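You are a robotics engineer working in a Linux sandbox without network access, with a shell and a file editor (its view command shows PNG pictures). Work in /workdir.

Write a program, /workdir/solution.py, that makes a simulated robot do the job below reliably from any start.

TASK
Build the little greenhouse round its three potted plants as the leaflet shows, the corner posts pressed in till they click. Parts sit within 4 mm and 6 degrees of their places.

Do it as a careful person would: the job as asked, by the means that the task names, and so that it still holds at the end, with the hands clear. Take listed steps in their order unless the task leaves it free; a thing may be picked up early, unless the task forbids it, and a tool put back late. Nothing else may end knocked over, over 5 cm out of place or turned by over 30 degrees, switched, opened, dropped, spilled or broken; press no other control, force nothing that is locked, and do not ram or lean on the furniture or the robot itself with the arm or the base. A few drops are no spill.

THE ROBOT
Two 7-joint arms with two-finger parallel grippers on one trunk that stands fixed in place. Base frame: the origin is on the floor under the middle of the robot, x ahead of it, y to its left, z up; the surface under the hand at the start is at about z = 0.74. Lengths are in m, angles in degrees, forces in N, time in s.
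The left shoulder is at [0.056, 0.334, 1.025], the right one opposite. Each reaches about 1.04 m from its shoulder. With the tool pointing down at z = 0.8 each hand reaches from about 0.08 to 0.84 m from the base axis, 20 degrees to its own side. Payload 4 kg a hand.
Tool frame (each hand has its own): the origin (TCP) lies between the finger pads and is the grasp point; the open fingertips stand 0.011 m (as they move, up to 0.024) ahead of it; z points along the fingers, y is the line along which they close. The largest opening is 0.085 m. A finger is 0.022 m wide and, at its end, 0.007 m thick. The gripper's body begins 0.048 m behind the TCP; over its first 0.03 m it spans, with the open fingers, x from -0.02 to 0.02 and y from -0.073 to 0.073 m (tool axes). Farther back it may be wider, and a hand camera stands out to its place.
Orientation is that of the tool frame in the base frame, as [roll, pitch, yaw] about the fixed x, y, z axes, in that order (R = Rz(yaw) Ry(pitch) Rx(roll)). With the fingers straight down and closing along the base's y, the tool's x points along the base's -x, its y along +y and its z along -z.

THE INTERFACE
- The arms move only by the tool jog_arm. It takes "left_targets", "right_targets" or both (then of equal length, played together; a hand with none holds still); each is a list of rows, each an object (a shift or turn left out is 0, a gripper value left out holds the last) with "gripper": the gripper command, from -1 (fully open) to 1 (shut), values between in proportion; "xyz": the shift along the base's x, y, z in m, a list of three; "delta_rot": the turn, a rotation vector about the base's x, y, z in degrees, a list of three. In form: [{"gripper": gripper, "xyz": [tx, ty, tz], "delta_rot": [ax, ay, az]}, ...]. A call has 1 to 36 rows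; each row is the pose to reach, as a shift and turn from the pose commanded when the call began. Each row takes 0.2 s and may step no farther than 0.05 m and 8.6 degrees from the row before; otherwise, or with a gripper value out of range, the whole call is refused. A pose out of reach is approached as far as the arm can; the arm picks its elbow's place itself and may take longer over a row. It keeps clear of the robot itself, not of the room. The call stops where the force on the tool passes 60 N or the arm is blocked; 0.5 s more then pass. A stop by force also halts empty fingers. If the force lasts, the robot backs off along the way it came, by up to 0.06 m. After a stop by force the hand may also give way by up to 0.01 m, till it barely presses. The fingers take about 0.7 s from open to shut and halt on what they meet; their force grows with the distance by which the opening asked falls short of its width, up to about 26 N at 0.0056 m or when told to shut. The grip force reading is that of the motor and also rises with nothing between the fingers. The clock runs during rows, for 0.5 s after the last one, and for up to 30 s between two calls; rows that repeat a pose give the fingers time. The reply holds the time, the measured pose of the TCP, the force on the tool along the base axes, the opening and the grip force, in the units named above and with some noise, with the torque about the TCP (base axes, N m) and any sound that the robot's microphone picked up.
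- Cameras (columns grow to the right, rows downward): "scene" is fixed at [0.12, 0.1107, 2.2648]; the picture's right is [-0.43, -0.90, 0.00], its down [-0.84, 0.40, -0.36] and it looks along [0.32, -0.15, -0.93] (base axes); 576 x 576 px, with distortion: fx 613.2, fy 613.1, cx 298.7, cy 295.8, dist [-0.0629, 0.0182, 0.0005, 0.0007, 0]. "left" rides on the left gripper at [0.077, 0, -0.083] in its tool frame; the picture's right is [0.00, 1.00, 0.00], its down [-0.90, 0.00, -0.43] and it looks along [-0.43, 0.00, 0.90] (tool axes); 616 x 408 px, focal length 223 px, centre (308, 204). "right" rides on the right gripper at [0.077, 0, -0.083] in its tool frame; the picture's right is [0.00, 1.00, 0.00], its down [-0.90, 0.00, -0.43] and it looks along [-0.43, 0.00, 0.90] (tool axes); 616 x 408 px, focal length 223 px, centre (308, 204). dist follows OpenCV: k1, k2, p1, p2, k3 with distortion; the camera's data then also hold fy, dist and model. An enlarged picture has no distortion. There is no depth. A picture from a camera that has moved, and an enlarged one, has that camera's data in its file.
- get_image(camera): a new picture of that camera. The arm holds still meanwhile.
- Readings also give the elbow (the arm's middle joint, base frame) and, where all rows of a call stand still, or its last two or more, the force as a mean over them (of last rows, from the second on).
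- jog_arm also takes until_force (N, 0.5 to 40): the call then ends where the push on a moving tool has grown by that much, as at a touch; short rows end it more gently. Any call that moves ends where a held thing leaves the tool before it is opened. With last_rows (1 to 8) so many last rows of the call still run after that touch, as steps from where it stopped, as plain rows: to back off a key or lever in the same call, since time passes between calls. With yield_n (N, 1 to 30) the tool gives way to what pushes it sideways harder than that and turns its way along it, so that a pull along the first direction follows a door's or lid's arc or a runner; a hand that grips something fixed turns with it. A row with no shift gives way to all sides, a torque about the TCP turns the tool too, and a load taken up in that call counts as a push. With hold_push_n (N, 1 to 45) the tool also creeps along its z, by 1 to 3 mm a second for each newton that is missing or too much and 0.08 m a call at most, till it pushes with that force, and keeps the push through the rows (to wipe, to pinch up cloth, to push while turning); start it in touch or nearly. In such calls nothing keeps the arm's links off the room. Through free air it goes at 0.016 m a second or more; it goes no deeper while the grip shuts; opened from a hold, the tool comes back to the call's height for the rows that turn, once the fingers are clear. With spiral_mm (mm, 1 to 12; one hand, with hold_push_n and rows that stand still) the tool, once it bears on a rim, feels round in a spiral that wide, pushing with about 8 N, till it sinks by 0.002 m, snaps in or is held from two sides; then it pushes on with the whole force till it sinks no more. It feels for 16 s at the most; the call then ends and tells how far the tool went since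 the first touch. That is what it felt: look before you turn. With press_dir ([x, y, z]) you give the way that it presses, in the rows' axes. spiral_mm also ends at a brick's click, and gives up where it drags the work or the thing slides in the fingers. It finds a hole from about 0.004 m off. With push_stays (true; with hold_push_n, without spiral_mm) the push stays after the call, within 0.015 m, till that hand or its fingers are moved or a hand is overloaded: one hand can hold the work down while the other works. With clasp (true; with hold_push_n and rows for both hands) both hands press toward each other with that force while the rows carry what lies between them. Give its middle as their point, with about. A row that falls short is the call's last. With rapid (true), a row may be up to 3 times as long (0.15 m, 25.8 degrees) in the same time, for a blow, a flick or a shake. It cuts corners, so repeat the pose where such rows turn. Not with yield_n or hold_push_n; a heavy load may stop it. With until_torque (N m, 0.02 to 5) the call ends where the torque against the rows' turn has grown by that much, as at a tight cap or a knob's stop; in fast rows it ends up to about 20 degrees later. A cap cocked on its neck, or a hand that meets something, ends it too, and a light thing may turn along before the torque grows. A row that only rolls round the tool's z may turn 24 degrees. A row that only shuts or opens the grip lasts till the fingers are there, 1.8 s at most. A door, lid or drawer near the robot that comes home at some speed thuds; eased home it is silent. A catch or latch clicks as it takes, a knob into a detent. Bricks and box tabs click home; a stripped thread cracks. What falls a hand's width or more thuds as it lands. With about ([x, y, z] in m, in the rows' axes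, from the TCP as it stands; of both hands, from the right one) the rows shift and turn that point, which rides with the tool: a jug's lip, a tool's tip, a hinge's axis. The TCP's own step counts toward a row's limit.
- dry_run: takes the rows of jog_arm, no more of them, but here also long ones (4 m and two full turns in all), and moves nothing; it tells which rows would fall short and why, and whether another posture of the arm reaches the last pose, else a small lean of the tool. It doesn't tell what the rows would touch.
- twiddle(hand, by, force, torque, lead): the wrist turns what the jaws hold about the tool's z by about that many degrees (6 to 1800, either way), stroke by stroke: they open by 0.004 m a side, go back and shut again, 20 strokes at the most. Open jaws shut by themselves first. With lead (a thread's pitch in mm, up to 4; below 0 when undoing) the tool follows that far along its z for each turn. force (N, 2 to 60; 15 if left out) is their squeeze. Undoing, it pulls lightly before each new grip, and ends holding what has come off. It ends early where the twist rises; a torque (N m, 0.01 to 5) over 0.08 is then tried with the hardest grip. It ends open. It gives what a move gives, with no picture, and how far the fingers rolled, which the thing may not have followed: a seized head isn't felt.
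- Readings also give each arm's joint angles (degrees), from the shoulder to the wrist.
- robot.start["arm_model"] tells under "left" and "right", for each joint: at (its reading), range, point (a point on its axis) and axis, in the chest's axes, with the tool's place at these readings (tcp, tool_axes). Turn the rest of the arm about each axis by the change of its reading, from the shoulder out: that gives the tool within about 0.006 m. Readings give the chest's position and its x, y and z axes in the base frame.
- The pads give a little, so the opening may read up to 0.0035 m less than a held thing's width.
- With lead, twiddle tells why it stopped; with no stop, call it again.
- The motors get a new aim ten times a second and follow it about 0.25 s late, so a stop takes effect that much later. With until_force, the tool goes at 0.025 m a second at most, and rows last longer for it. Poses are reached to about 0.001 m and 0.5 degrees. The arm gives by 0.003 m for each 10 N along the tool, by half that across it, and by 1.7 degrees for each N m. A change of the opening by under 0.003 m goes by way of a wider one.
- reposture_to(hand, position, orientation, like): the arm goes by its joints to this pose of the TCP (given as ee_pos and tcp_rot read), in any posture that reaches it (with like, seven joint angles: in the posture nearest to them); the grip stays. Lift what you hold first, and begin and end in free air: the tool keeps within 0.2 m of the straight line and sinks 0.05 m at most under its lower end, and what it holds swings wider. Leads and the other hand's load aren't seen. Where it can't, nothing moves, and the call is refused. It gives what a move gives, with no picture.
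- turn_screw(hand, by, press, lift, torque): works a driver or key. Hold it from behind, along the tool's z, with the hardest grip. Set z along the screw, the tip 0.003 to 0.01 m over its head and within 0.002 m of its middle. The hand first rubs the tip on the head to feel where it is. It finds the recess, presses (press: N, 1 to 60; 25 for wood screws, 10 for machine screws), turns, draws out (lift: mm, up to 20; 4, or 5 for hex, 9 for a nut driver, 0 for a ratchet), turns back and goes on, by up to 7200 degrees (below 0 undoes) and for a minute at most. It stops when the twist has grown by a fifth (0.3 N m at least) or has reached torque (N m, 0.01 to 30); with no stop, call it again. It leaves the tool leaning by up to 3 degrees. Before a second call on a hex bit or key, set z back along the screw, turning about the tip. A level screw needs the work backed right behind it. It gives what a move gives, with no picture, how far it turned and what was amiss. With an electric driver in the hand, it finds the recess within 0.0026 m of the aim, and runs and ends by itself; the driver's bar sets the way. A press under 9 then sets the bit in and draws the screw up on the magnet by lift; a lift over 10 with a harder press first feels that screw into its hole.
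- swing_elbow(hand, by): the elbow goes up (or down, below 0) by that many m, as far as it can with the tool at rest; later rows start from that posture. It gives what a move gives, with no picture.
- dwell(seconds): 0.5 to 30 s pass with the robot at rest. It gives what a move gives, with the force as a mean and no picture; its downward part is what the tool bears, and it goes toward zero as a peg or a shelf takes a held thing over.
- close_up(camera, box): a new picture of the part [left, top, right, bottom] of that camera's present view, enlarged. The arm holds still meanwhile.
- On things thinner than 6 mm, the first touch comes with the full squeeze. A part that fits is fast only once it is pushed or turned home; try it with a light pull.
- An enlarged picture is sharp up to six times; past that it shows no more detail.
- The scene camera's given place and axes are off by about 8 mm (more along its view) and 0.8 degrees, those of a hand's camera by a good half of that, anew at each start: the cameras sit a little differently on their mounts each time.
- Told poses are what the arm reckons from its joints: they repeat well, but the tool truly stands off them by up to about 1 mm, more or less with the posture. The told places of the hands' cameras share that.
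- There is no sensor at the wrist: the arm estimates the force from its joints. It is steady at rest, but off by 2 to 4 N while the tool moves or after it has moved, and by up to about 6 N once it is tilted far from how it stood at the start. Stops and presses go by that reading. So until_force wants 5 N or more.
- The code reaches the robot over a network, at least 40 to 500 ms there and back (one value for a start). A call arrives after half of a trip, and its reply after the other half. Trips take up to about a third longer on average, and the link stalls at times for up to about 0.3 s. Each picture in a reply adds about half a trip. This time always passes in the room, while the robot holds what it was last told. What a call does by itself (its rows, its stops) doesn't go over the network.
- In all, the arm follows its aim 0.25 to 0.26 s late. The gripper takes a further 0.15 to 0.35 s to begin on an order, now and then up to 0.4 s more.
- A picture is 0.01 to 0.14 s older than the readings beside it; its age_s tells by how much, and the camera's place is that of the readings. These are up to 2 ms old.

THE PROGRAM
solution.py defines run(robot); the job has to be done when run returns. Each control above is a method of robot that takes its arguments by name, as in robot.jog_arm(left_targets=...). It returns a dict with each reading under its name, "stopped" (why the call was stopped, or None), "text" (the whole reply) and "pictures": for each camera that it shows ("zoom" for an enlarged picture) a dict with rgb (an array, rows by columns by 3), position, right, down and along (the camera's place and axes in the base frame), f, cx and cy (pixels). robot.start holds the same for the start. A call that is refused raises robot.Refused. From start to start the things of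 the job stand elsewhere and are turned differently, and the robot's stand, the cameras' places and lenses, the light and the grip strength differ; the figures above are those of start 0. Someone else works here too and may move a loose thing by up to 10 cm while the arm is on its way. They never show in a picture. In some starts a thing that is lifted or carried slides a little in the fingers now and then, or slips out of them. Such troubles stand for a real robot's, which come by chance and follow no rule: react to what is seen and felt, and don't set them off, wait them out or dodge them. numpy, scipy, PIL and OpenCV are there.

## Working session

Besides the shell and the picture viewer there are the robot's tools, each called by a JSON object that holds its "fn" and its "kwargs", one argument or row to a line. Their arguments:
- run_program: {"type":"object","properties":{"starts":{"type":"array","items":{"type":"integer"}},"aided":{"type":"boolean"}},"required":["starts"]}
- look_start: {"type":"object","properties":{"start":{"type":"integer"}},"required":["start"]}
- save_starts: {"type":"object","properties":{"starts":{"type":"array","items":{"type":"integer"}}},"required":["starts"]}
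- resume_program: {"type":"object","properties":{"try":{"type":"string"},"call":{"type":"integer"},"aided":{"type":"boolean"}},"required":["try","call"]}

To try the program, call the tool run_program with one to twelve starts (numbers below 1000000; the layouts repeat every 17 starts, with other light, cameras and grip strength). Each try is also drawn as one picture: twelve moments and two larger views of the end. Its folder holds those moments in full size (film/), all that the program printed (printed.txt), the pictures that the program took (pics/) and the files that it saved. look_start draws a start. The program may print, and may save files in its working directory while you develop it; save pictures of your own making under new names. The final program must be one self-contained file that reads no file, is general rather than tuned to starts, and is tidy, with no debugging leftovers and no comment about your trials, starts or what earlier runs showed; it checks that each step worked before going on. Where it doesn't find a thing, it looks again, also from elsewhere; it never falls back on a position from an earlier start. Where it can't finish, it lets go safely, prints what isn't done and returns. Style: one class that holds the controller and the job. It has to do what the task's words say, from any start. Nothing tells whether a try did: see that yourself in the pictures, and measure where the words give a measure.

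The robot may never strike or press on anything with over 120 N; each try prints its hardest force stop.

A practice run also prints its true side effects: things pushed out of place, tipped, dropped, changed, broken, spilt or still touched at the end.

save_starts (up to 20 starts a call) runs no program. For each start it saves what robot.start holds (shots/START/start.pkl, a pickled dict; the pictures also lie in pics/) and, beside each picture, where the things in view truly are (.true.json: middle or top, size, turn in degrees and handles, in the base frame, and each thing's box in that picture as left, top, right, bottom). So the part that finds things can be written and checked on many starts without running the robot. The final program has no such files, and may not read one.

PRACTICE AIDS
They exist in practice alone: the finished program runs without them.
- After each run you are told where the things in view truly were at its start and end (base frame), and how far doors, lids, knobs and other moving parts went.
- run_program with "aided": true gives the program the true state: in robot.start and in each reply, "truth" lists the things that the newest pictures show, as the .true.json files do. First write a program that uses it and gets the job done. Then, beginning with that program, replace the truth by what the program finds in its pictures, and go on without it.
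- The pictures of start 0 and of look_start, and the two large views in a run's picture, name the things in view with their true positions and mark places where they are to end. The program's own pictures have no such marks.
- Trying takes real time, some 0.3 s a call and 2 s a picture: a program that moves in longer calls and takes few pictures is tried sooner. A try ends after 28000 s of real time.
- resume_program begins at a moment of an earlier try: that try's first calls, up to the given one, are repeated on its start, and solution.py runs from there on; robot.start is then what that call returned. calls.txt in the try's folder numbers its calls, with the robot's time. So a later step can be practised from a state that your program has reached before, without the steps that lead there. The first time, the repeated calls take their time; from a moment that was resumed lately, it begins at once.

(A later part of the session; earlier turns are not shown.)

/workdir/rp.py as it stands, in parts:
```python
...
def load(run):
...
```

View /workdir/v/leaf.png

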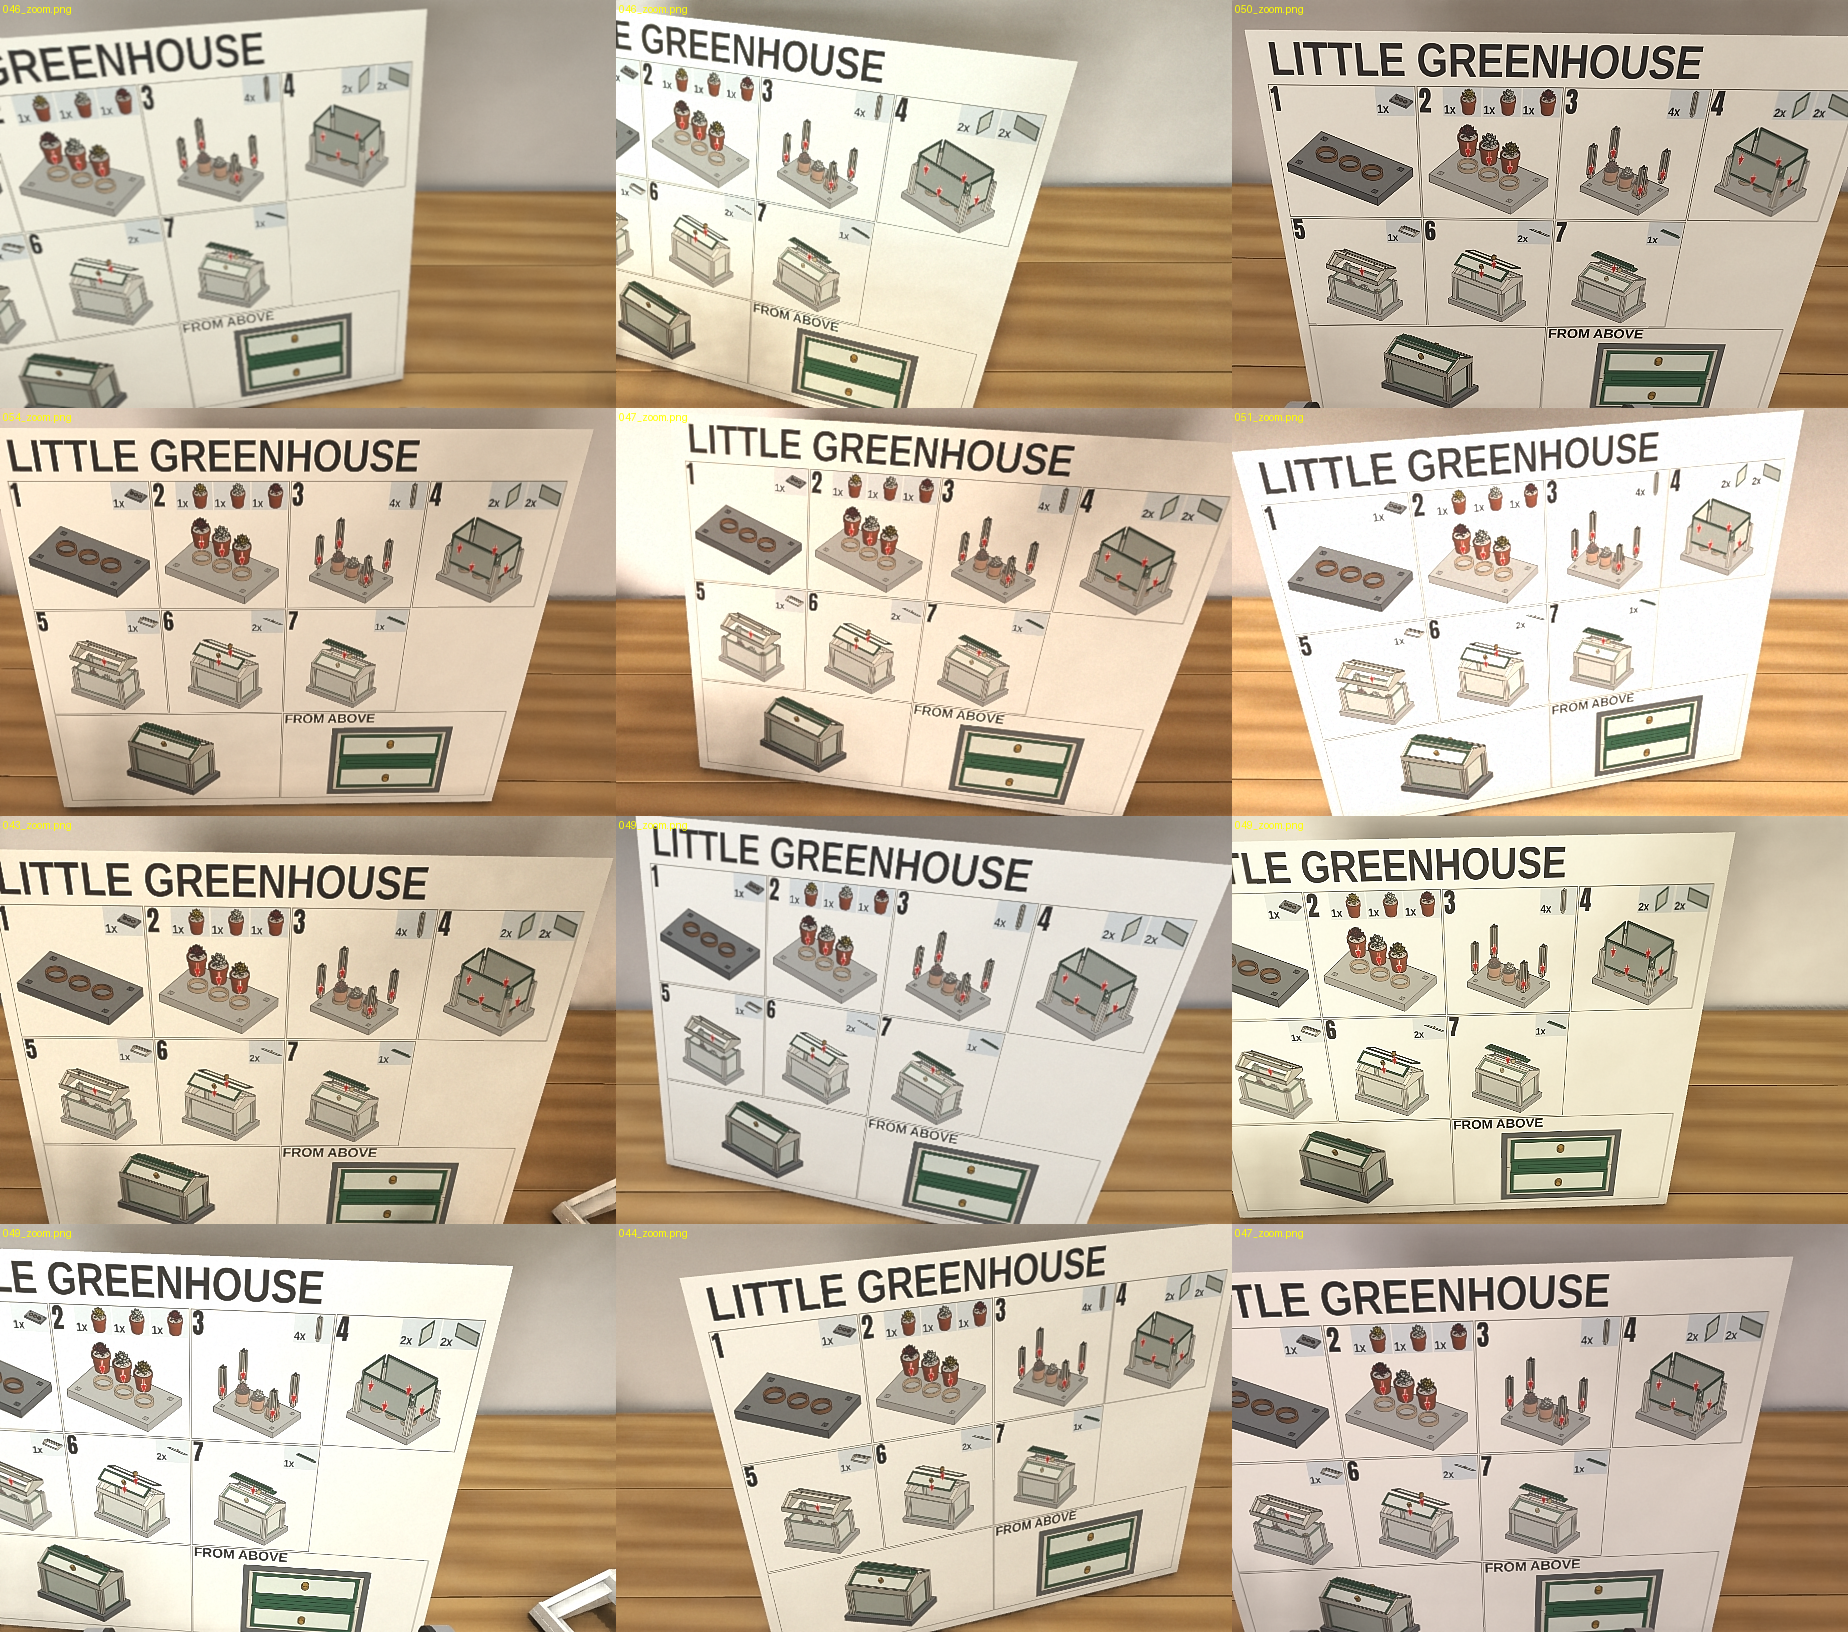

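View /workdir/v/ov.png

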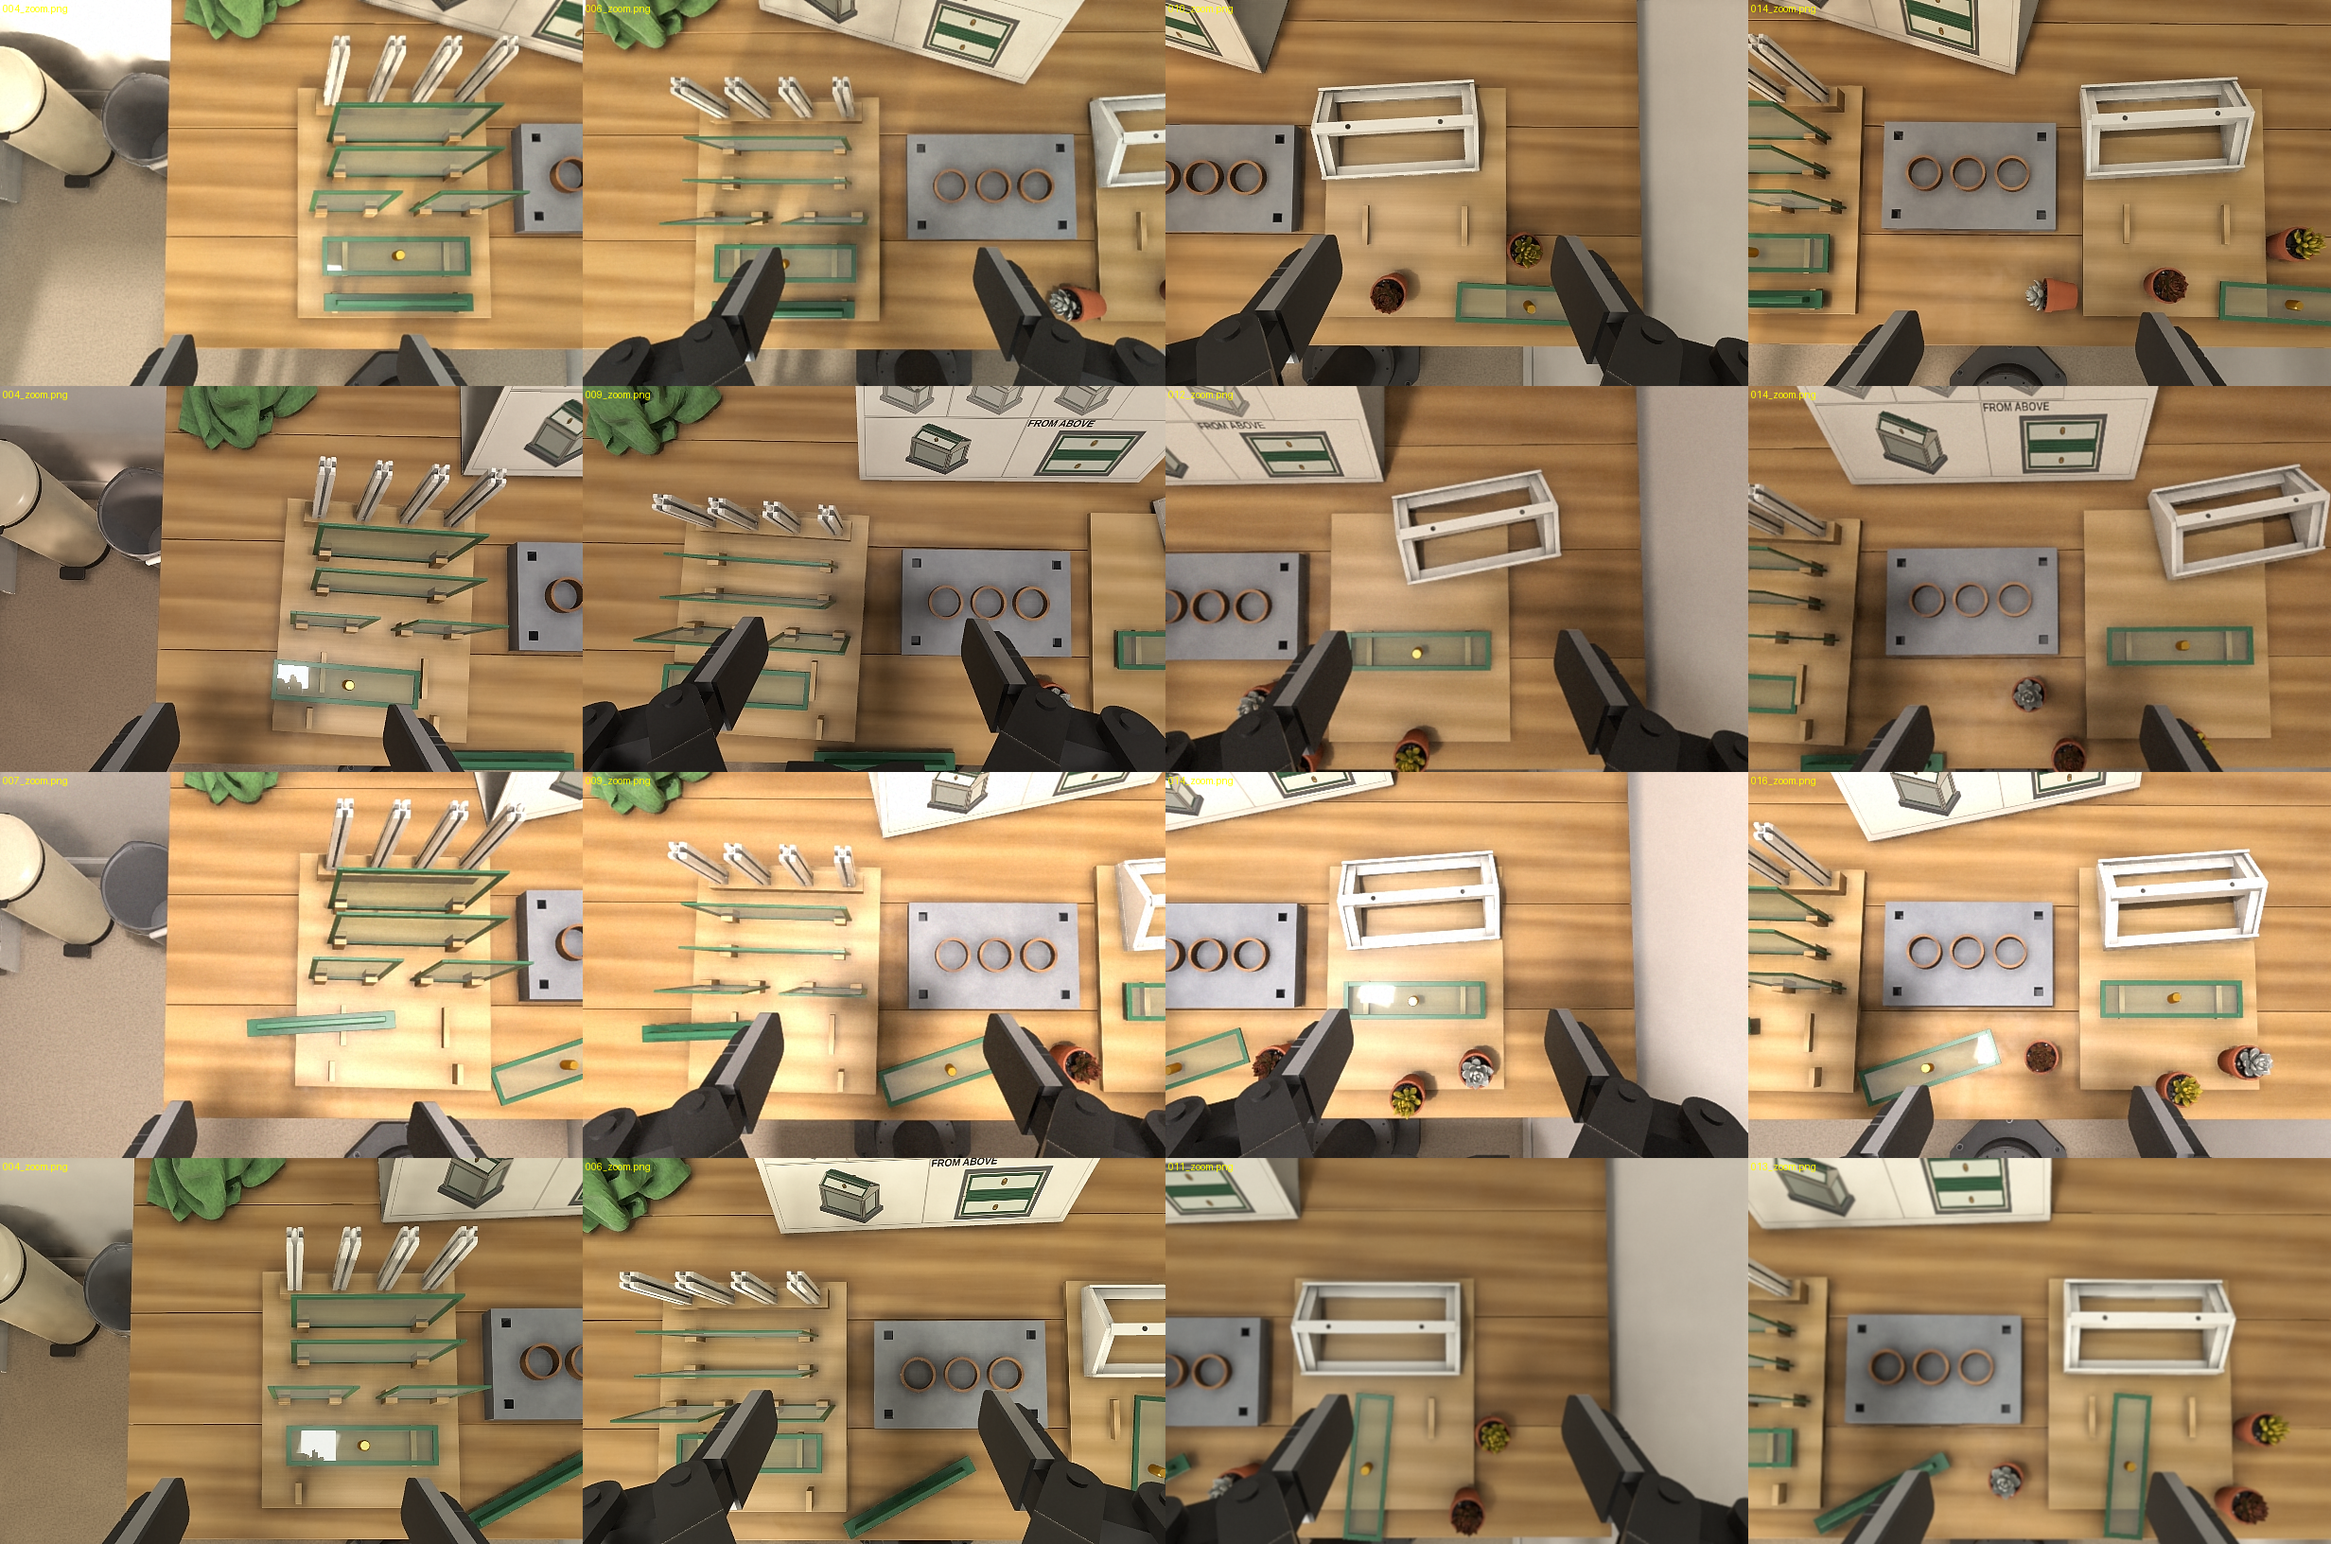

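```bash
cd /workdir && cat > t2.py <<'E'
from rp import *
for s in (0,14):
    start,log=pickle.load(open(f'runs/007_start{s}/log.pkl','rb'))
    for i,(n,k,r) in enumerate(log):
        if n=='close_up':continue
        h='left' if 'left_targets' in k or k.get('hand')=='left' else 'right'
        print(i+1,n,h,r['time_s'],r[h+'_ee_pos'],np.round(r[h+'_tcp_rot']),np.round(r[h+'_joint angles']),r[h+'_elbow'])
print(start['arm_model']['left']['range'])
E
python3 t2.py
```

```text
1 jog_arm left 5.3 [0.4253, 0.4377, 1.0533] [171. -23.  23.] [-28.  -5.  -3. 115. -14.  48.  11.] [0.0271, 0.318, 1.4439]
2 jog_arm left 6.5 [0.4416, 0.4196, 1.0498] [180. -28.   0.] [-24.  -5.  -3. 118. -15.  42.  30.] [0.024, 0.3199, 1.444]
4 jog_arm left 9.5 [0.5708, 0.1507, 1.05] [180. -28.   0.] [  9.  17. -23.  94.  27.  48. -43.] [0.1808, 0.3169, 1.4281]
6 jog_arm right 14.6 [0.5679, -0.3526, 1.0437] [171. -23.  23.] [-25.  14. -26.  98.   8.  45.  17.] [0.1459, -0.376, 1.4338]
7 jog_arm right 15.7 [0.5702, -0.361, 1.0513] [180. -28.   0.] [-24.  12. -22. 100.   5.  41.   0.] [0.1318, -0.3681, 1.438]
9 jog_arm right 17.8 [0.4598, -0.1109, 1.0507] [180. -28.   0.] [ 13.   8. -31. 105.  30.  51. -59.] [0.1161, -0.324, 1.4421]
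11 jog_arm left 22.1 [0.3301, 0.5507, 1.0796] [180.  -0.   0.] [-38.   5.   2.  95.  -0.  80.  40.] [0.088, 0.3589, 1.444]
12 jog_arm right 25.8 [0.5001, -0.1196, 0.9889] [-180.   -5.   90.] [ -9.  36. -54.  83.  25.  72.  44.] [0.297, -0.3741, 1.37]
13 reposture_to right 28.9 [0.4999, -0.12, 0.9892] [180.  -5.  90.] [23. 26.  1. 84. -5. 68. 70.] [0.229, -0.265, 1.4049]
14 jog_arm right 31.6 [0.6816, -0.0935, 0.8846] [180. -45.  90.] [ -6.  57. -17.  64. -35.  62. 105.] [0.411, -0.3731, 1.253]
16 jog_arm right 35.9 [0.6853, -0.0113, 0.9093] [-180.  -10.   45.] [ 31.  54.  15.  47. -17.  71.  27.] [0.3572, -0.159, 1.2688]
18 jog_arm right 39.0 [0.6478, -0.0147, 0.9052] [180. -25.   0.] [ 54.  45.  36.  78. -18.  42. -20.] [0.2429, -0.0921, 1.3192]
20 jog_arm right 41.8 [0.4995, -0.1201, 0.9846] [-180.   -5.  -45.] [ 59.  31.  49.  86. -20.  71. -53.] [0.182, -0.144, 1.3821]
21 reposture_to right 44.7 [0.5004, -0.1204, 0.9843] [180.  -5. -45.] [ 29.  26.   1.  84.   5.  68. -75.] [0.225, -0.2461, 1.4019]
22 jog_arm right 46.6 [0.6482, 0.017, 0.9015] [180. -30. -45.] [ 48.  58.  11.  47.  21.  75. -92.] [0.306, -0.0701, 1.246]
24 jog_arm right 50.4 [0.3296, -0.4199, 1.08] [180.  -0.   0.] [  7.  -5.  24. 104.   2.  80.  16.] [0.029, -0.3399, 1.444]
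25 jog_arm left 55.0 [0.6811, 0.0646, 0.885] [-180.  -45.  -90.] [-11.  61. -35.  63. -17.  56.  92.] [0.4189, 0.4049, 1.2311]
27 jog_arm left 58.5 [0.6852, -0.0183, 0.9078] [-180.  -10.  -45.] [27. 57. -1. 41. -2. 72. 17.] [0.375, 0.1738, 1.2561]
29 jog_arm left 61.6 [0.6488, -0.014, 0.905] [180. -25.  -0.] [ 47.  44.  19.  74.   1.  42. -36.] [0.268, 0.1189, 1.3238]
31 jog_arm left 64.8 [0.6498, -0.0456, 0.9009] [180. -30.  45.] [ 55.  64.  36.  38.  -2.  79. -83.] [0.283, 0.023, 1.2062]
33 jog_arm left 78.6 [0.4996, 0.1202, 0.9709] [180.  -5.  -0.] [ 39.  25.  18.  90.  -6.  62. -20.] [0.203, 0.223, 1.406]
34 reposture_to left 80.9 [0.5003, 0.1202, 0.971] [180.  -5.   0.] [ 27.  25.  -0.  89.   2.  62. -28.] [0.2199, 0.2562, 1.4071]
35 jog_arm left 83.1 [0.7238, 0.0145, 0.9992] [180. -62.   0.] [ 70.  49.  55.  93.  39.   2. -84.] [0.1769, 0.0329, 1.2991]
1 jog_arm left 4.8 [0.4956, 0.3421, 1.0014] [178.  -4.  23.] [ 25.  18.  36.  96. -12.  65.  -9.] [0.186, 0.2788, 1.4228]
2 jog_arm left 6.8 [0.4408, 0.42, 1.0493] [180. -28.   0.] [ 18.  -7.  35. 119.  -6.  41.  22.] [0.0129, 0.352, 1.4419]
4 jog_arm left 9.8 [0.5708, 0.1512, 1.0494] [180. -28.   0.] [ 38.  16.  16.  95.   9.  45. -29.] [0.1531, 0.264, 1.43]
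6 jog_arm right 15.0 [0.5653, -0.3322, 1.0455] [171. -23.  24.] [-5. 11. -5. 99.  1. 45. 21.] [0.1421, -0.3422, 1.437]
7 jog_arm right 16.2 [0.5703, -0.3605, 1.0513] [-180.  -28.    0.] [ -6.  10.  -1. 101.  -4.  41.   7.] [0.133, -0.343, 1.4389]
9 jog_arm left 19.8 [0.3304, 0.5497, 1.0795] [180.  -0.  -0.] [-4.  5. 39. 96. -4. 80. 44.] [0.1029, 0.3399, 1.443]
10 jog_arm right 21.9 [0.4597, -0.1097, 1.0504] [180. -28.   0.] [ 28.   7. -14. 106.  27.  49. -56.] [0.1048, -0.3119, 1.4432]
12 jog_arm right 26.7 [0.5001, -0.1204, 0.989] [180.  -5.  90.] [  3.  29. -31.  84.  11.  69.  56.] [0.26, -0.3257, 1.3949]
13 reposture_to right 28.9 [0.4999, -0.1198, 0.9892] [-180.   -5.   90.] [23. 26.  0. 84. -5. 68. 69.] [0.229, -0.2648, 1.4048]
14 jog_arm right 31.1 [0.6295, 0.0524, 0.8781] [-180.  -45.   90.] [  6.  55. -20.  72. -38.  48.  98.] [0.4021, -0.2989, 1.2691]
16 jog_arm right 34.9 [0.6228, 0.1265, 0.9026] [180. -15.  45.] [ 45.  54.  17.  50. -18.  63.  15.] [0.3069, -0.0939, 1.2711]
18 jog_arm right 38.1 [0.5948, 0.1324, 0.899] [-180.  -25.    0.] [ 66.  53.  39.  63. -17.  52. -37.] [0.2072, -0.0229, 1.2731]
20 jog_arm right 40.8 [0.499, -0.1205, 0.9849] [-180.   -5.  -30.] [ 57.  29.  45.  88. -18.  68. -40.] [0.1801, -0.1609, 1.3909]
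21 reposture_to right 43.6 [0.4998, -0.1203, 0.9845] [180.  -5. -30.] [ 28.  25.   1.  86.   4.  66. -59.] [0.22, -0.249, 1.4049]
22 jog_arm right 46.2 [0.5781, 0.1615, 0.8907] [-180.  -35.  -30.] [ 62.  64.  13.  39.  24.  76. -91.] [0.2451, 0.0, 1.21]
24 jog_arm right 51.1 [0.3304, -0.4203, 1.0794] [-180.    0.    0.] [ 10.  -4.  26. 104.   2.  80.  16.] [0.0309, -0.3408, 1.4448]
25 jog_arm left 56.5 [0.6285, 0.2108, 0.878] [-180.  -45.  -90.] [ -7.  51.   5.  77. -51.  72. 126.] [0.384, 0.377, 1.2891]
27 jog_arm left 60.7 [0.6413, 0.12, 0.9011] [180.  -5. -45.] [ 34.  48.  32.  66. -28.  69.  43.] [0.3249, 0.1611, 1.305]
29 jog_arm left 64.2 [0.5972, 0.1326, 0.8982] [-180.  -25.    0.] [ 56.  37.  47. 101. -35.  31.   6.] [0.2092, 0.119, 1.357]
31 jog_arm left 67.4 [0.4999, 0.12, 0.9848] [180.  -5.  60.] [ 67.  40.  70.  85. -33.  78. -57.] [0.176, 0.0819, 1.3441]
32 reposture_to left 71.3 [0.5002, 0.1195, 0.9847] [-180.   -5.   60.] [ 29.  27.   1.  83.   5.  70. -90.] [0.23, 0.2421, 1.4]
33 jog_arm left 72.9 [0.6076, 0.094, 0.8957] [-180.  -30.   60.] [  44.   49.   11.   68.   23.   69. -105.] [0.2941, 0.1148, 1.2999]
35 jog_arm left 87.6 [0.5002, 0.1295, 0.931] [180.  -5.   0.] [ 15.  28. -16.  94.  12.  55. -35.] [0.25, 0.2861, 1.3981]
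36 reposture_to left 89.2 [0.5003, 0.1294, 0.9305] [180.  -5.   0.] [ 26.  27.  -0.  94.   3.  54. -27.] [0.2328, 0.2532, 1.401]
37 jog_arm left 91.5 [0.6757, 0.1647, 1.0005] [180. -62.  -0.] [ 68.  40.  63. 117.  23. -20. -58.] [0.1728, 0.0799, 1.3441]
[[-175.0, 175.0], [-126.0, 126.0], [-175.0, 175.0], [2.0, 145.0], [-175.0, 175.0], [-117.0, 117.0], [-175.0, 175.0]]
```

```bash
cd /workdir && ls && cat build.sh && cat src/a_geometry.py && cat src/b_shapes.py
```

```text
build.sh
cal0.py
cal4_cam.pkl
cal4_tcp.pkl
chk.py
devlib.py
devtail.py
geo1.py
geo2.py
kin.py
mont.py
pics
rp.py
runs
shots
solution.py
src
start0
t1.py
t2.py
t3.py
t_body.py
v
vt.py
#!/bin/bash
cd /workdir; if [ "$1" = final ]; then cat src/*.py > solution.py; else cat src/*.py ${1:-devtail.py} > solution.py; fi
python3 -c "import ast;ast.parse(open('solution.py').read())"
"""Builds the little greenhouse: pots, posts, wall panes, roof frame, roof panes, ridge cap.

Every part has a small 3-D model. The hand cameras are calibrated on the slate base; parts are
found by colour and then measured by fitting the model's edges to enlarged pictures.
"""
from itertools import permutations, product
from types import SimpleNamespace as Record

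import cv2
import numpy as np
from scipy.ndimage import maximum_filter1d
from scipy.optimize import least_squares
from scipy.spatial import ConvexHull
from scipy.spatial.transform import Rotation

MM = 0.001
DEG = np.pi / 180
UP = np.array([0.0, 0.0, 1.0])


# ---------------------------------------------------------------- rigid poses (4 x 4)

def pose(position=(0, 0, 0), rotation=None):
    matrix = np.eye(4)
    matrix[:3, 3] = position
    if rotation is not None:
        matrix[:3, :3] = rotation
    return matrix


def shift(x=0.0, y=0.0, z=0.0):
    return pose((x, y, z))


def spin(vector):
    """Rotation matrix of a rotation vector in radians."""
    return cv2.Rodrigues(np.array(vector, float))[0]


def rotvec(rotation):
    return Rotation.from_matrix(rotation).as_rotvec()


def turn(axis, degrees):
    return pose(rotation=spin(np.eye(3)["xyz".index(axis)] * degrees * DEG))


def inverse(matrix):
    return pose(-matrix[:3, :3].T @ matrix[:3, 3], matrix[:3, :3].T)


def carry(matrix, points):
    return np.asarray(points) @ matrix[:3, :3].T + matrix[:3, 3]


def nudge(matrix, step):
    """The pose after a small shift and turn along its own axes."""
    return matrix @ pose(step[:3], spin(step[3:]))


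def offset(first, second):
    """The step with which nudge leads from the first pose to the second."""
    between = inverse(first) @ second
    return np.r_[between[:3, 3], rotvec(between[:3, :3])]


def unit(vectors):
    return vectors / np.maximum(np.linalg.norm(vectors, axis=-1, keepdims=True), 1e-12)


def heading(matrix):
    return np.degrees(np.arctan2(matrix[1, 0], matrix[0, 0]))


def tilt(matrix):
    return np.degrees(np.arccos(np.clip(matrix[2, 2], -1, 1)))


def spread(along, across, height, roll, pitch, yaw):
    """Standard deviations of a pose along its own axes, given in mm and degrees."""
    return np.r_[np.array([along, across, height]) * MM, np.array([roll, pitch, yaw]) * DEG]


def own_axes(matrix, sigma):
    """Standard deviations along the outer axes, as those along the pose's own axes."""
    return np.sqrt(sigma.reshape(2, 3) ** 2 @ matrix[:3, :3] ** 2).ravel()


def close(first, second, metres, degrees):
    step = offset(first, second)
    return np.linalg.norm(step[:3]) < metres and np.linalg.norm(step[3:]) < degrees * DEG


# ---------------------------------------------------------------- shapes made of convex solids (mm)

def block(xs, ys, zs):
    return list(product(xs, ys, zs))


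def circle(radius, z, x=0.0, y=0.0, count=24):
    angles = np.arange(count) * 2 * np.pi / count
    return [(x + radius * np.cos(a), y + radius * np.sin(a), z) for a in angles]


def lathe(profile, x=0.0, y=0.0, count=24):
    return [point for radius, z in profile for point in circle(radius, z, x, y, count)]


def square(half, z, x=0.0, y=0.0):
    return [(x + half * i, y + half * j, z) for i, j in ((-1, -1), (1, -1), (1, 1), (-1, 1))]


def mirrored(points, flips=((1, 1), (-1, 1), (1, -1), (-1, -1))):
    return [np.array(points, float) * (i, j, 1) for i, j in flips]


def bulk(solids):
    """The bounding planes of convex solids, stacked, with the index of each solid's first."""
    planes = [np.unique(ConvexHull(np.array(s) * MM).equations.round(7), axis=0) for s in solids]
    return Record(planes=np.vstack(planes), first=np.cumsum([0] + [len(p) for p in planes[:-1]]))


def distance(body, points):
    """How far points lie outside the solids (below 0: inside)."""
    heights = points @ body.planes[:, :3].T + body.planes[:, 3]
    return np.maximum.reduceat(heights, body.first, axis=1).min(axis=1)


def hides(body, points, eye):
    """Which points the solids hide from the eye."""
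    start = points @ body.planes[:, :3].T + body.planes[:, 3]
    rate = (eye - points) @ body.planes[:, :3].T
    rate[np.abs(rate) < 1e-12] = 1e-12
    crossing = -start / rate
    enter = np.maximum.reduceat(np.where(rate < 0, crossing, 0), body.first, axis=1)
    leave = np.minimum.reduceat(np.where(rate > 0, crossing, 1), body.first, axis=1)
    return (np.maximum(enter, 0) < np.minimum(leave, 1)).any(axis=1)


def make_shape(colour, solids, holes=(), cover=()):
    """A part's model: its solids, and points along their edges with the two faces that meet there.

    holes are outlines (anticlockwise, facing up); cover is solids that only hide things.
    """
    edges = []
    for corners in solids:
        hull = ConvexHull(np.array(corners) * MM)
        for i, neighbours in enumerate(hull.neighbors):
            for j in neighbours[neighbours > i]:
                normals = hull.equations[[i, j], :3]
                if normals[0] @ normals[1] < 0.9999:
                    ends = hull.points[np.intersect1d(hull.simplices[i], hull.simplices[j])]
                    edges.append((*ends, *normals, False))
    for outline in holes:
        outline = np.array(outline) * MM
        for a, b in zip(outline, np.roll(outline, -1, axis=0)):
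            edges.append((a, b, UP, unit(np.cross(UP, b - a)), True))
    rows = []
    for a, b, one, other, is_hole in edges:
        count = max(1, int(1.2 * np.sqrt(np.linalg.norm(b - a) / MM)))
        rows += [np.r_[a + (b - a) * (k + 0.5) / count, unit(b - a), one, other, is_hole] for k in range(count)]
    rows = np.array(rows)
    body = bulk(solids)
    # Where solids join flush, or one lies inside another, there is no edge to see.
    side = np.cross(rows[:, 3:6], rows[:, 6:9])
    angles = (np.arange(24) + 0.37) * np.pi / 12
    filled = sum(distance(body, rows[:, :3] + 0.2 * MM * (np.cos(a) * rows[:, 6:9] + np.sin(a) * side)) < 0
                 for a in angles)
    rounded = np.sum(rows[:, 6:9] * rows[:, 9:12], axis=1) > 0.85
    keep = (rows[:, 12] > 0) | np.where(rounded, filled <= 12, (filled != 12) & (filled < 22))
    rows, rounded = rows[keep], rounded[keep]
    return Record(points=rows[:, :3], tangents=rows[:, 3:6], one=rows[:, 6:9], other=rows[:, 9:12],
                  hole=rows[:, 12] > 0, rounded=rounded, colour=np.full(len(rows), colour), solid=body,
                  solids=[np.array(corners) * MM for corners in solids],
                  body=bulk([*solids, *cover]), corners=np.vstack([*solids, *cover]) * MM)


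def merge(members):
    """One rigid model from (shape, pose) pairs."""
    def gather(key, move=lambda place, values: values):
        return np.concatenate([move(place, getattr(shape, key)) for shape, place in members])

    def rotate(place, vectors):
        return vectors @ place[:3, :3].T

    counts = np.cumsum([0] + [len(shape.body.planes) for shape, _ in members])
    body = Record(planes=np.vstack([shape.body.planes @ inverse(place) for shape, place in members]),
                  first=np.concatenate([shape.body.first + n for (shape, _), n in zip(members, counts)]))
    return Record(points=gather("points", carry), tangents=gather("tangents", rotate), one=gather("one", rotate),
                  other=gather("other", rotate), hole=gather("hole"), rounded=gather("rounded"),
                  colour=gather("colour"), solid=members[0][0].solid, solids=members[0][0].solids, body=body,
                  corners=gather("corners", carry))


def pane_border(half_length, low, high, faces, border=6.7):
    """The four bars of a pane, as (x, across the pane, through it) triples."""
    inner = half_length - border
    return [block((-half_length, -inner), (low, high), faces), block((inner, half_length), (low, high), faces),
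            block((-inner, inner), (low, low + border), faces), block((-inner, inner), (high - border, high), faces)]


def make_shapes():
    """The models. x runs along a part and z up; the origin is in the middle of the face that it sits on."""
    here, ends, sides = pose(), ((1, 1), (-1, 1)), ((1, 1), (1, -1))
    slab = [block((-120, 120), (-75, 75), (-22, 0))]
    sockets = [square(6.3, 0, x, y) for x in (-100, 100) for y in (-55, 55)]
    rings = [circle(radius, 10, x)[::way] for x in (-60, 0, 60) for radius, way in ((20.1, 1), (23.9, -1))]
    rib = block((2.1, 9), (2.1, 9), (0, 85)) + block((3.4, 8), (3.4, 8), (95,))
    gable = [(x, y, z) for x in (103, 109) for y, z in ((-60, 0), (60, 0), (-60, 15.5), (60, 15.5), (0, 43))]
    ledge = [(x, y, z) for x in (91, 103) for y, z in ((-60, 0), (60, 0), (-60, 10.2), (60, 10.2), (0, 37))]
    shapes = {
        "base": merge([(make_shape("slate", slab, sockets), here),
                       (make_shape("any", [block((-1, 1), (-1, 1), (-9, -8))], rings,
                                   [lathe([(20, 0), (20, 3)], x, count=8) for x in (-60, 0, 60)]), here)]),
        "pot": make_shape("clay", [lathe([(17.5, 0.4), (21.3, 32.7)], count=36), lathe([(23, 32.7), (23, 42.5)], count=36)],
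                          [circle(20.3, 42.5, count=36)], [lathe([(17, 46), (19, 54), (8, 67)], count=12)]),
        "post": make_shape("white", mirrored(rib) + [block((-4, 4), (-4, 4), (0, 95)),
                                                     square(6, 0) + square(6, -11.5) + square(4, -14),
                                                     lathe([(3.1, 95), (3.1, 98), (1.5, 102.3)], count=12)]),
        "frame": make_shape("white", mirrored(gable, ends) + mirrored(ledge, ends)
                            + mirrored(block((-109, 109), (46, 64), (0, 8)), sides)
                            + mirrored(block((-109, 109), (60, 64), (8, 18)), sides)
                            + [block((-103, 103), (-7, 7), (27.5, 44))],
                            [circle(3.5, 44, x, count=12) for x in (-60, 60)]),
        "roof pane": merge([(make_shape("green", pane_border(101.5, -27, 27, (0, 3))), here),
                            (make_shape("any", [lathe([(7, 3), (7, 16.7), (5.8, 17.9)], count=16)]), here)]),
        "cap": make_shape("green", [block((-100, 100), (-11.9, 11.9), (0, 2.8)), block((-84.5, 84.5), (-4, 4), (2.8, 16.6))]
                          + [lathe([(3, 0), (3, -8.5), (1.3, -12)], x, count=12) for x in (-60, 60)])}
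    for kind, half in (("long pane", 94.5), ("short pane", 49.5)):
        shapes[kind] = make_shape("green", [np.array(bar)[:, [0, 2, 1]] for bar in pane_border(half, 0, 93, (-1.5, 1.5))])
    return shapes


# How each kind is found and handled (mm and degrees). In the order in which they are sought.
#   rests: how it may lie: its turn, the height of what it lies on, and the yaws to try
#   turns: how many turns about its z leave it the same
#   grip:  the height at which it is gripped, its width there, the opening to take it and to leave it
#   tips:  how low the fingertips may go on it, the best first
#   yaws:  where the hand's camera may stand, seen from its x
#   entry: the height over its seat at which it can first touch
LEVEL = pose()
KINDS = {
    "base": Record(rests=[(LEVEL, 0, range(-180, 0, 5))], turns=2),
    "frame": Record(rests=[(LEVEL, 7, range(0, 180, 4))],
                    turns=2, grip=(36, 14, 34, 30), tips=(26,), yaws=(0,), entry=8),
    "post": Record(rests=[(LEVEL, 11, range(0, 90, 15)), (turn("y", 90), 4, range(0, 360, 10))],
                   turns=4, grip=(72, 18, 36, 32), tips=(56, 65), yaws=(0,), entry=14),
    "pot": Record(rests=[(LEVEL, 4, [0]), (turn("y", 80.3), 4, range(0, 360, 20))],
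                  turns=12, grip=(37.7, 46, 66, 60), tips=(24,), yaws=(0,), entry=10),
    "roof pane": Record(rests=[(LEVEL, 4, range(0, 180, 3)), (LEVEL, 14, range(0, 180, 3))],
                        turns=2, grip=(14, 14, 32, 28), tips=(5,), yaws=(90, 60, 120), entry=10),
    "cap": Record(rests=[(LEVEL, 5, range(0, 180, 3)), (turn("x", 49), 4, range(0, 360, 3))],
                  turns=2, grip=(13, 8, 22, 18), tips=(5,), yaws=(0,), entry=12),
    "long pane": Record(rests=[(LEVEL, 9, range(0, 180, 3))],
                        turns=2, grip=(83, 3, 20, 13), tips=(68,), yaws=(0,), entry=103),
    "short pane": Record(rests=[(LEVEL, 9, range(0, 180, 5))],
                         turns=2, grip=(83, 3, 20, 13), tips=(68,), yaws=(0,), entry=103)}
LEANS = (-45, -30, -15, 0, 12, 22, 30, 37, 45, 55)
PLANTS = {"ruby houseleek": (0.50, 0.27, 0.23), "white ghost plant": (0.34, 0.33, 0.33),
          "golden sedum": (0.44, 0.39, 0.17)}    # their shares of red, green and blue; from left to right


def leaflet():
    """The seats in the order of the leaflet: what goes there, on which part, and where on it."""
    def seat(name, kind, on, x=0, y=0, z=0, turned=LEVEL, plant=None):
        return Record(name=name, kind=kind, on=on, place=shift(x * MM, y * MM, z * MM) @ turned, plant=plant, part=None)

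    rows, ends = (("far", 1), ("near", -1)), (("right", 1), ("left", -1))
    return ([seat(f"potted {plant}", "pot", "base", x, plant=plant) for plant, x in zip(PLANTS, (-60, 0, 60))]
            + [seat(f"{row} {end} post", "post", "base", 100 * i, 55 * j) for row, j in rows for end, i in ends]
            + [seat(f"{end} wall pane", "short pane", "base", x=100 * i, turned=turn("z", 90)) for end, i in ends]
            + [seat(f"{row} wall pane", "long pane", "base", y=55 * j) for row, j in rows]
            + [seat("roof frame", "frame", "base", z=95)]
            + [seat(f"{row} roof pane", "roof pane", "frame", 0, 32.9 * j, 22.3, turn("x", -24 * j)) for row, j in rows]
            + [seat("ridge cap", "cap", "frame", z=44)])


def grasps(kind):
    """The ways to grip a kind: a cost, and the tool's pose in the part's frame."""
    spec = KINDS[kind]
    height, width = spec.grip[:2]
    for (rank, tips), yaw, lean in product(enumerate(spec.tips), spec.yaws, LEANS):
        beyond = (height - tips - 8 * abs(np.sin(lean * DEG))) / np.cos(lean * DEG)
        yield (3 * rank + (yaw != spec.yaws[0]) + ((lean - 8) / 20) ** 2,
               upright_tool((0, 0, height * MM), yaw, lean) @ shift(z=beyond * MM - finger_reach(width * MM)))


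def finger_reach(gap):
    """How far the fingertips stand ahead of the TCP at this opening."""
    return 0.0238 - 0.0128 * (max(gap - 0.01, 0) / 0.075) ** 2.2


def gripper_solids(gap):
    """Fingers, links, palm, wrist and camera in the tool frame (mm)."""
    half, tip = gap / 2 / MM, finger_reach(gap) / MM
    pad = block((-11.2, 11.2), (half, half + 7.5), (tip - 38, tip - 3)) + block((-8, 8), (half, half + 7.5), (tip,))
    back = block((-9, 9), (half + 7, half + 14), (tip - 48, tip - 8))
    link = block((-14, 14), (half + 5, half + 22), (tip - 42,)) + block((-19, 19), (5, 58 + half * 0.35), (-64, -80))
    sides = ((1, 1), (1, -1))
    return mirrored(pad, sides) + mirrored(back, sides) + mirrored(link, sides) + [
        block((-21, 21), (-40, 40), (-80, -50)), lathe([(40, -84), (46, -150), (46, -260)], count=8),
        block((52, 104), (-24, 24), (-125, -72))]


def skin(solids):
    """Points all over the solids: their corners and points between them."""
    points = []
    for corners in solids:
        corners = np.array(corners) * MM
        pairs = ConvexHull(corners).simplices[:, [[0, 1], [1, 2], [0, 2]]].reshape(-1, 2)
        for a, b in corners[np.unique(np.sort(pairs, axis=1), axis=0)]:
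            points.append(np.linspace(a, b, 2 + int(np.linalg.norm(b - a) / 0.016)))
    return np.unique(np.vstack(points).round(4), axis=0)
```

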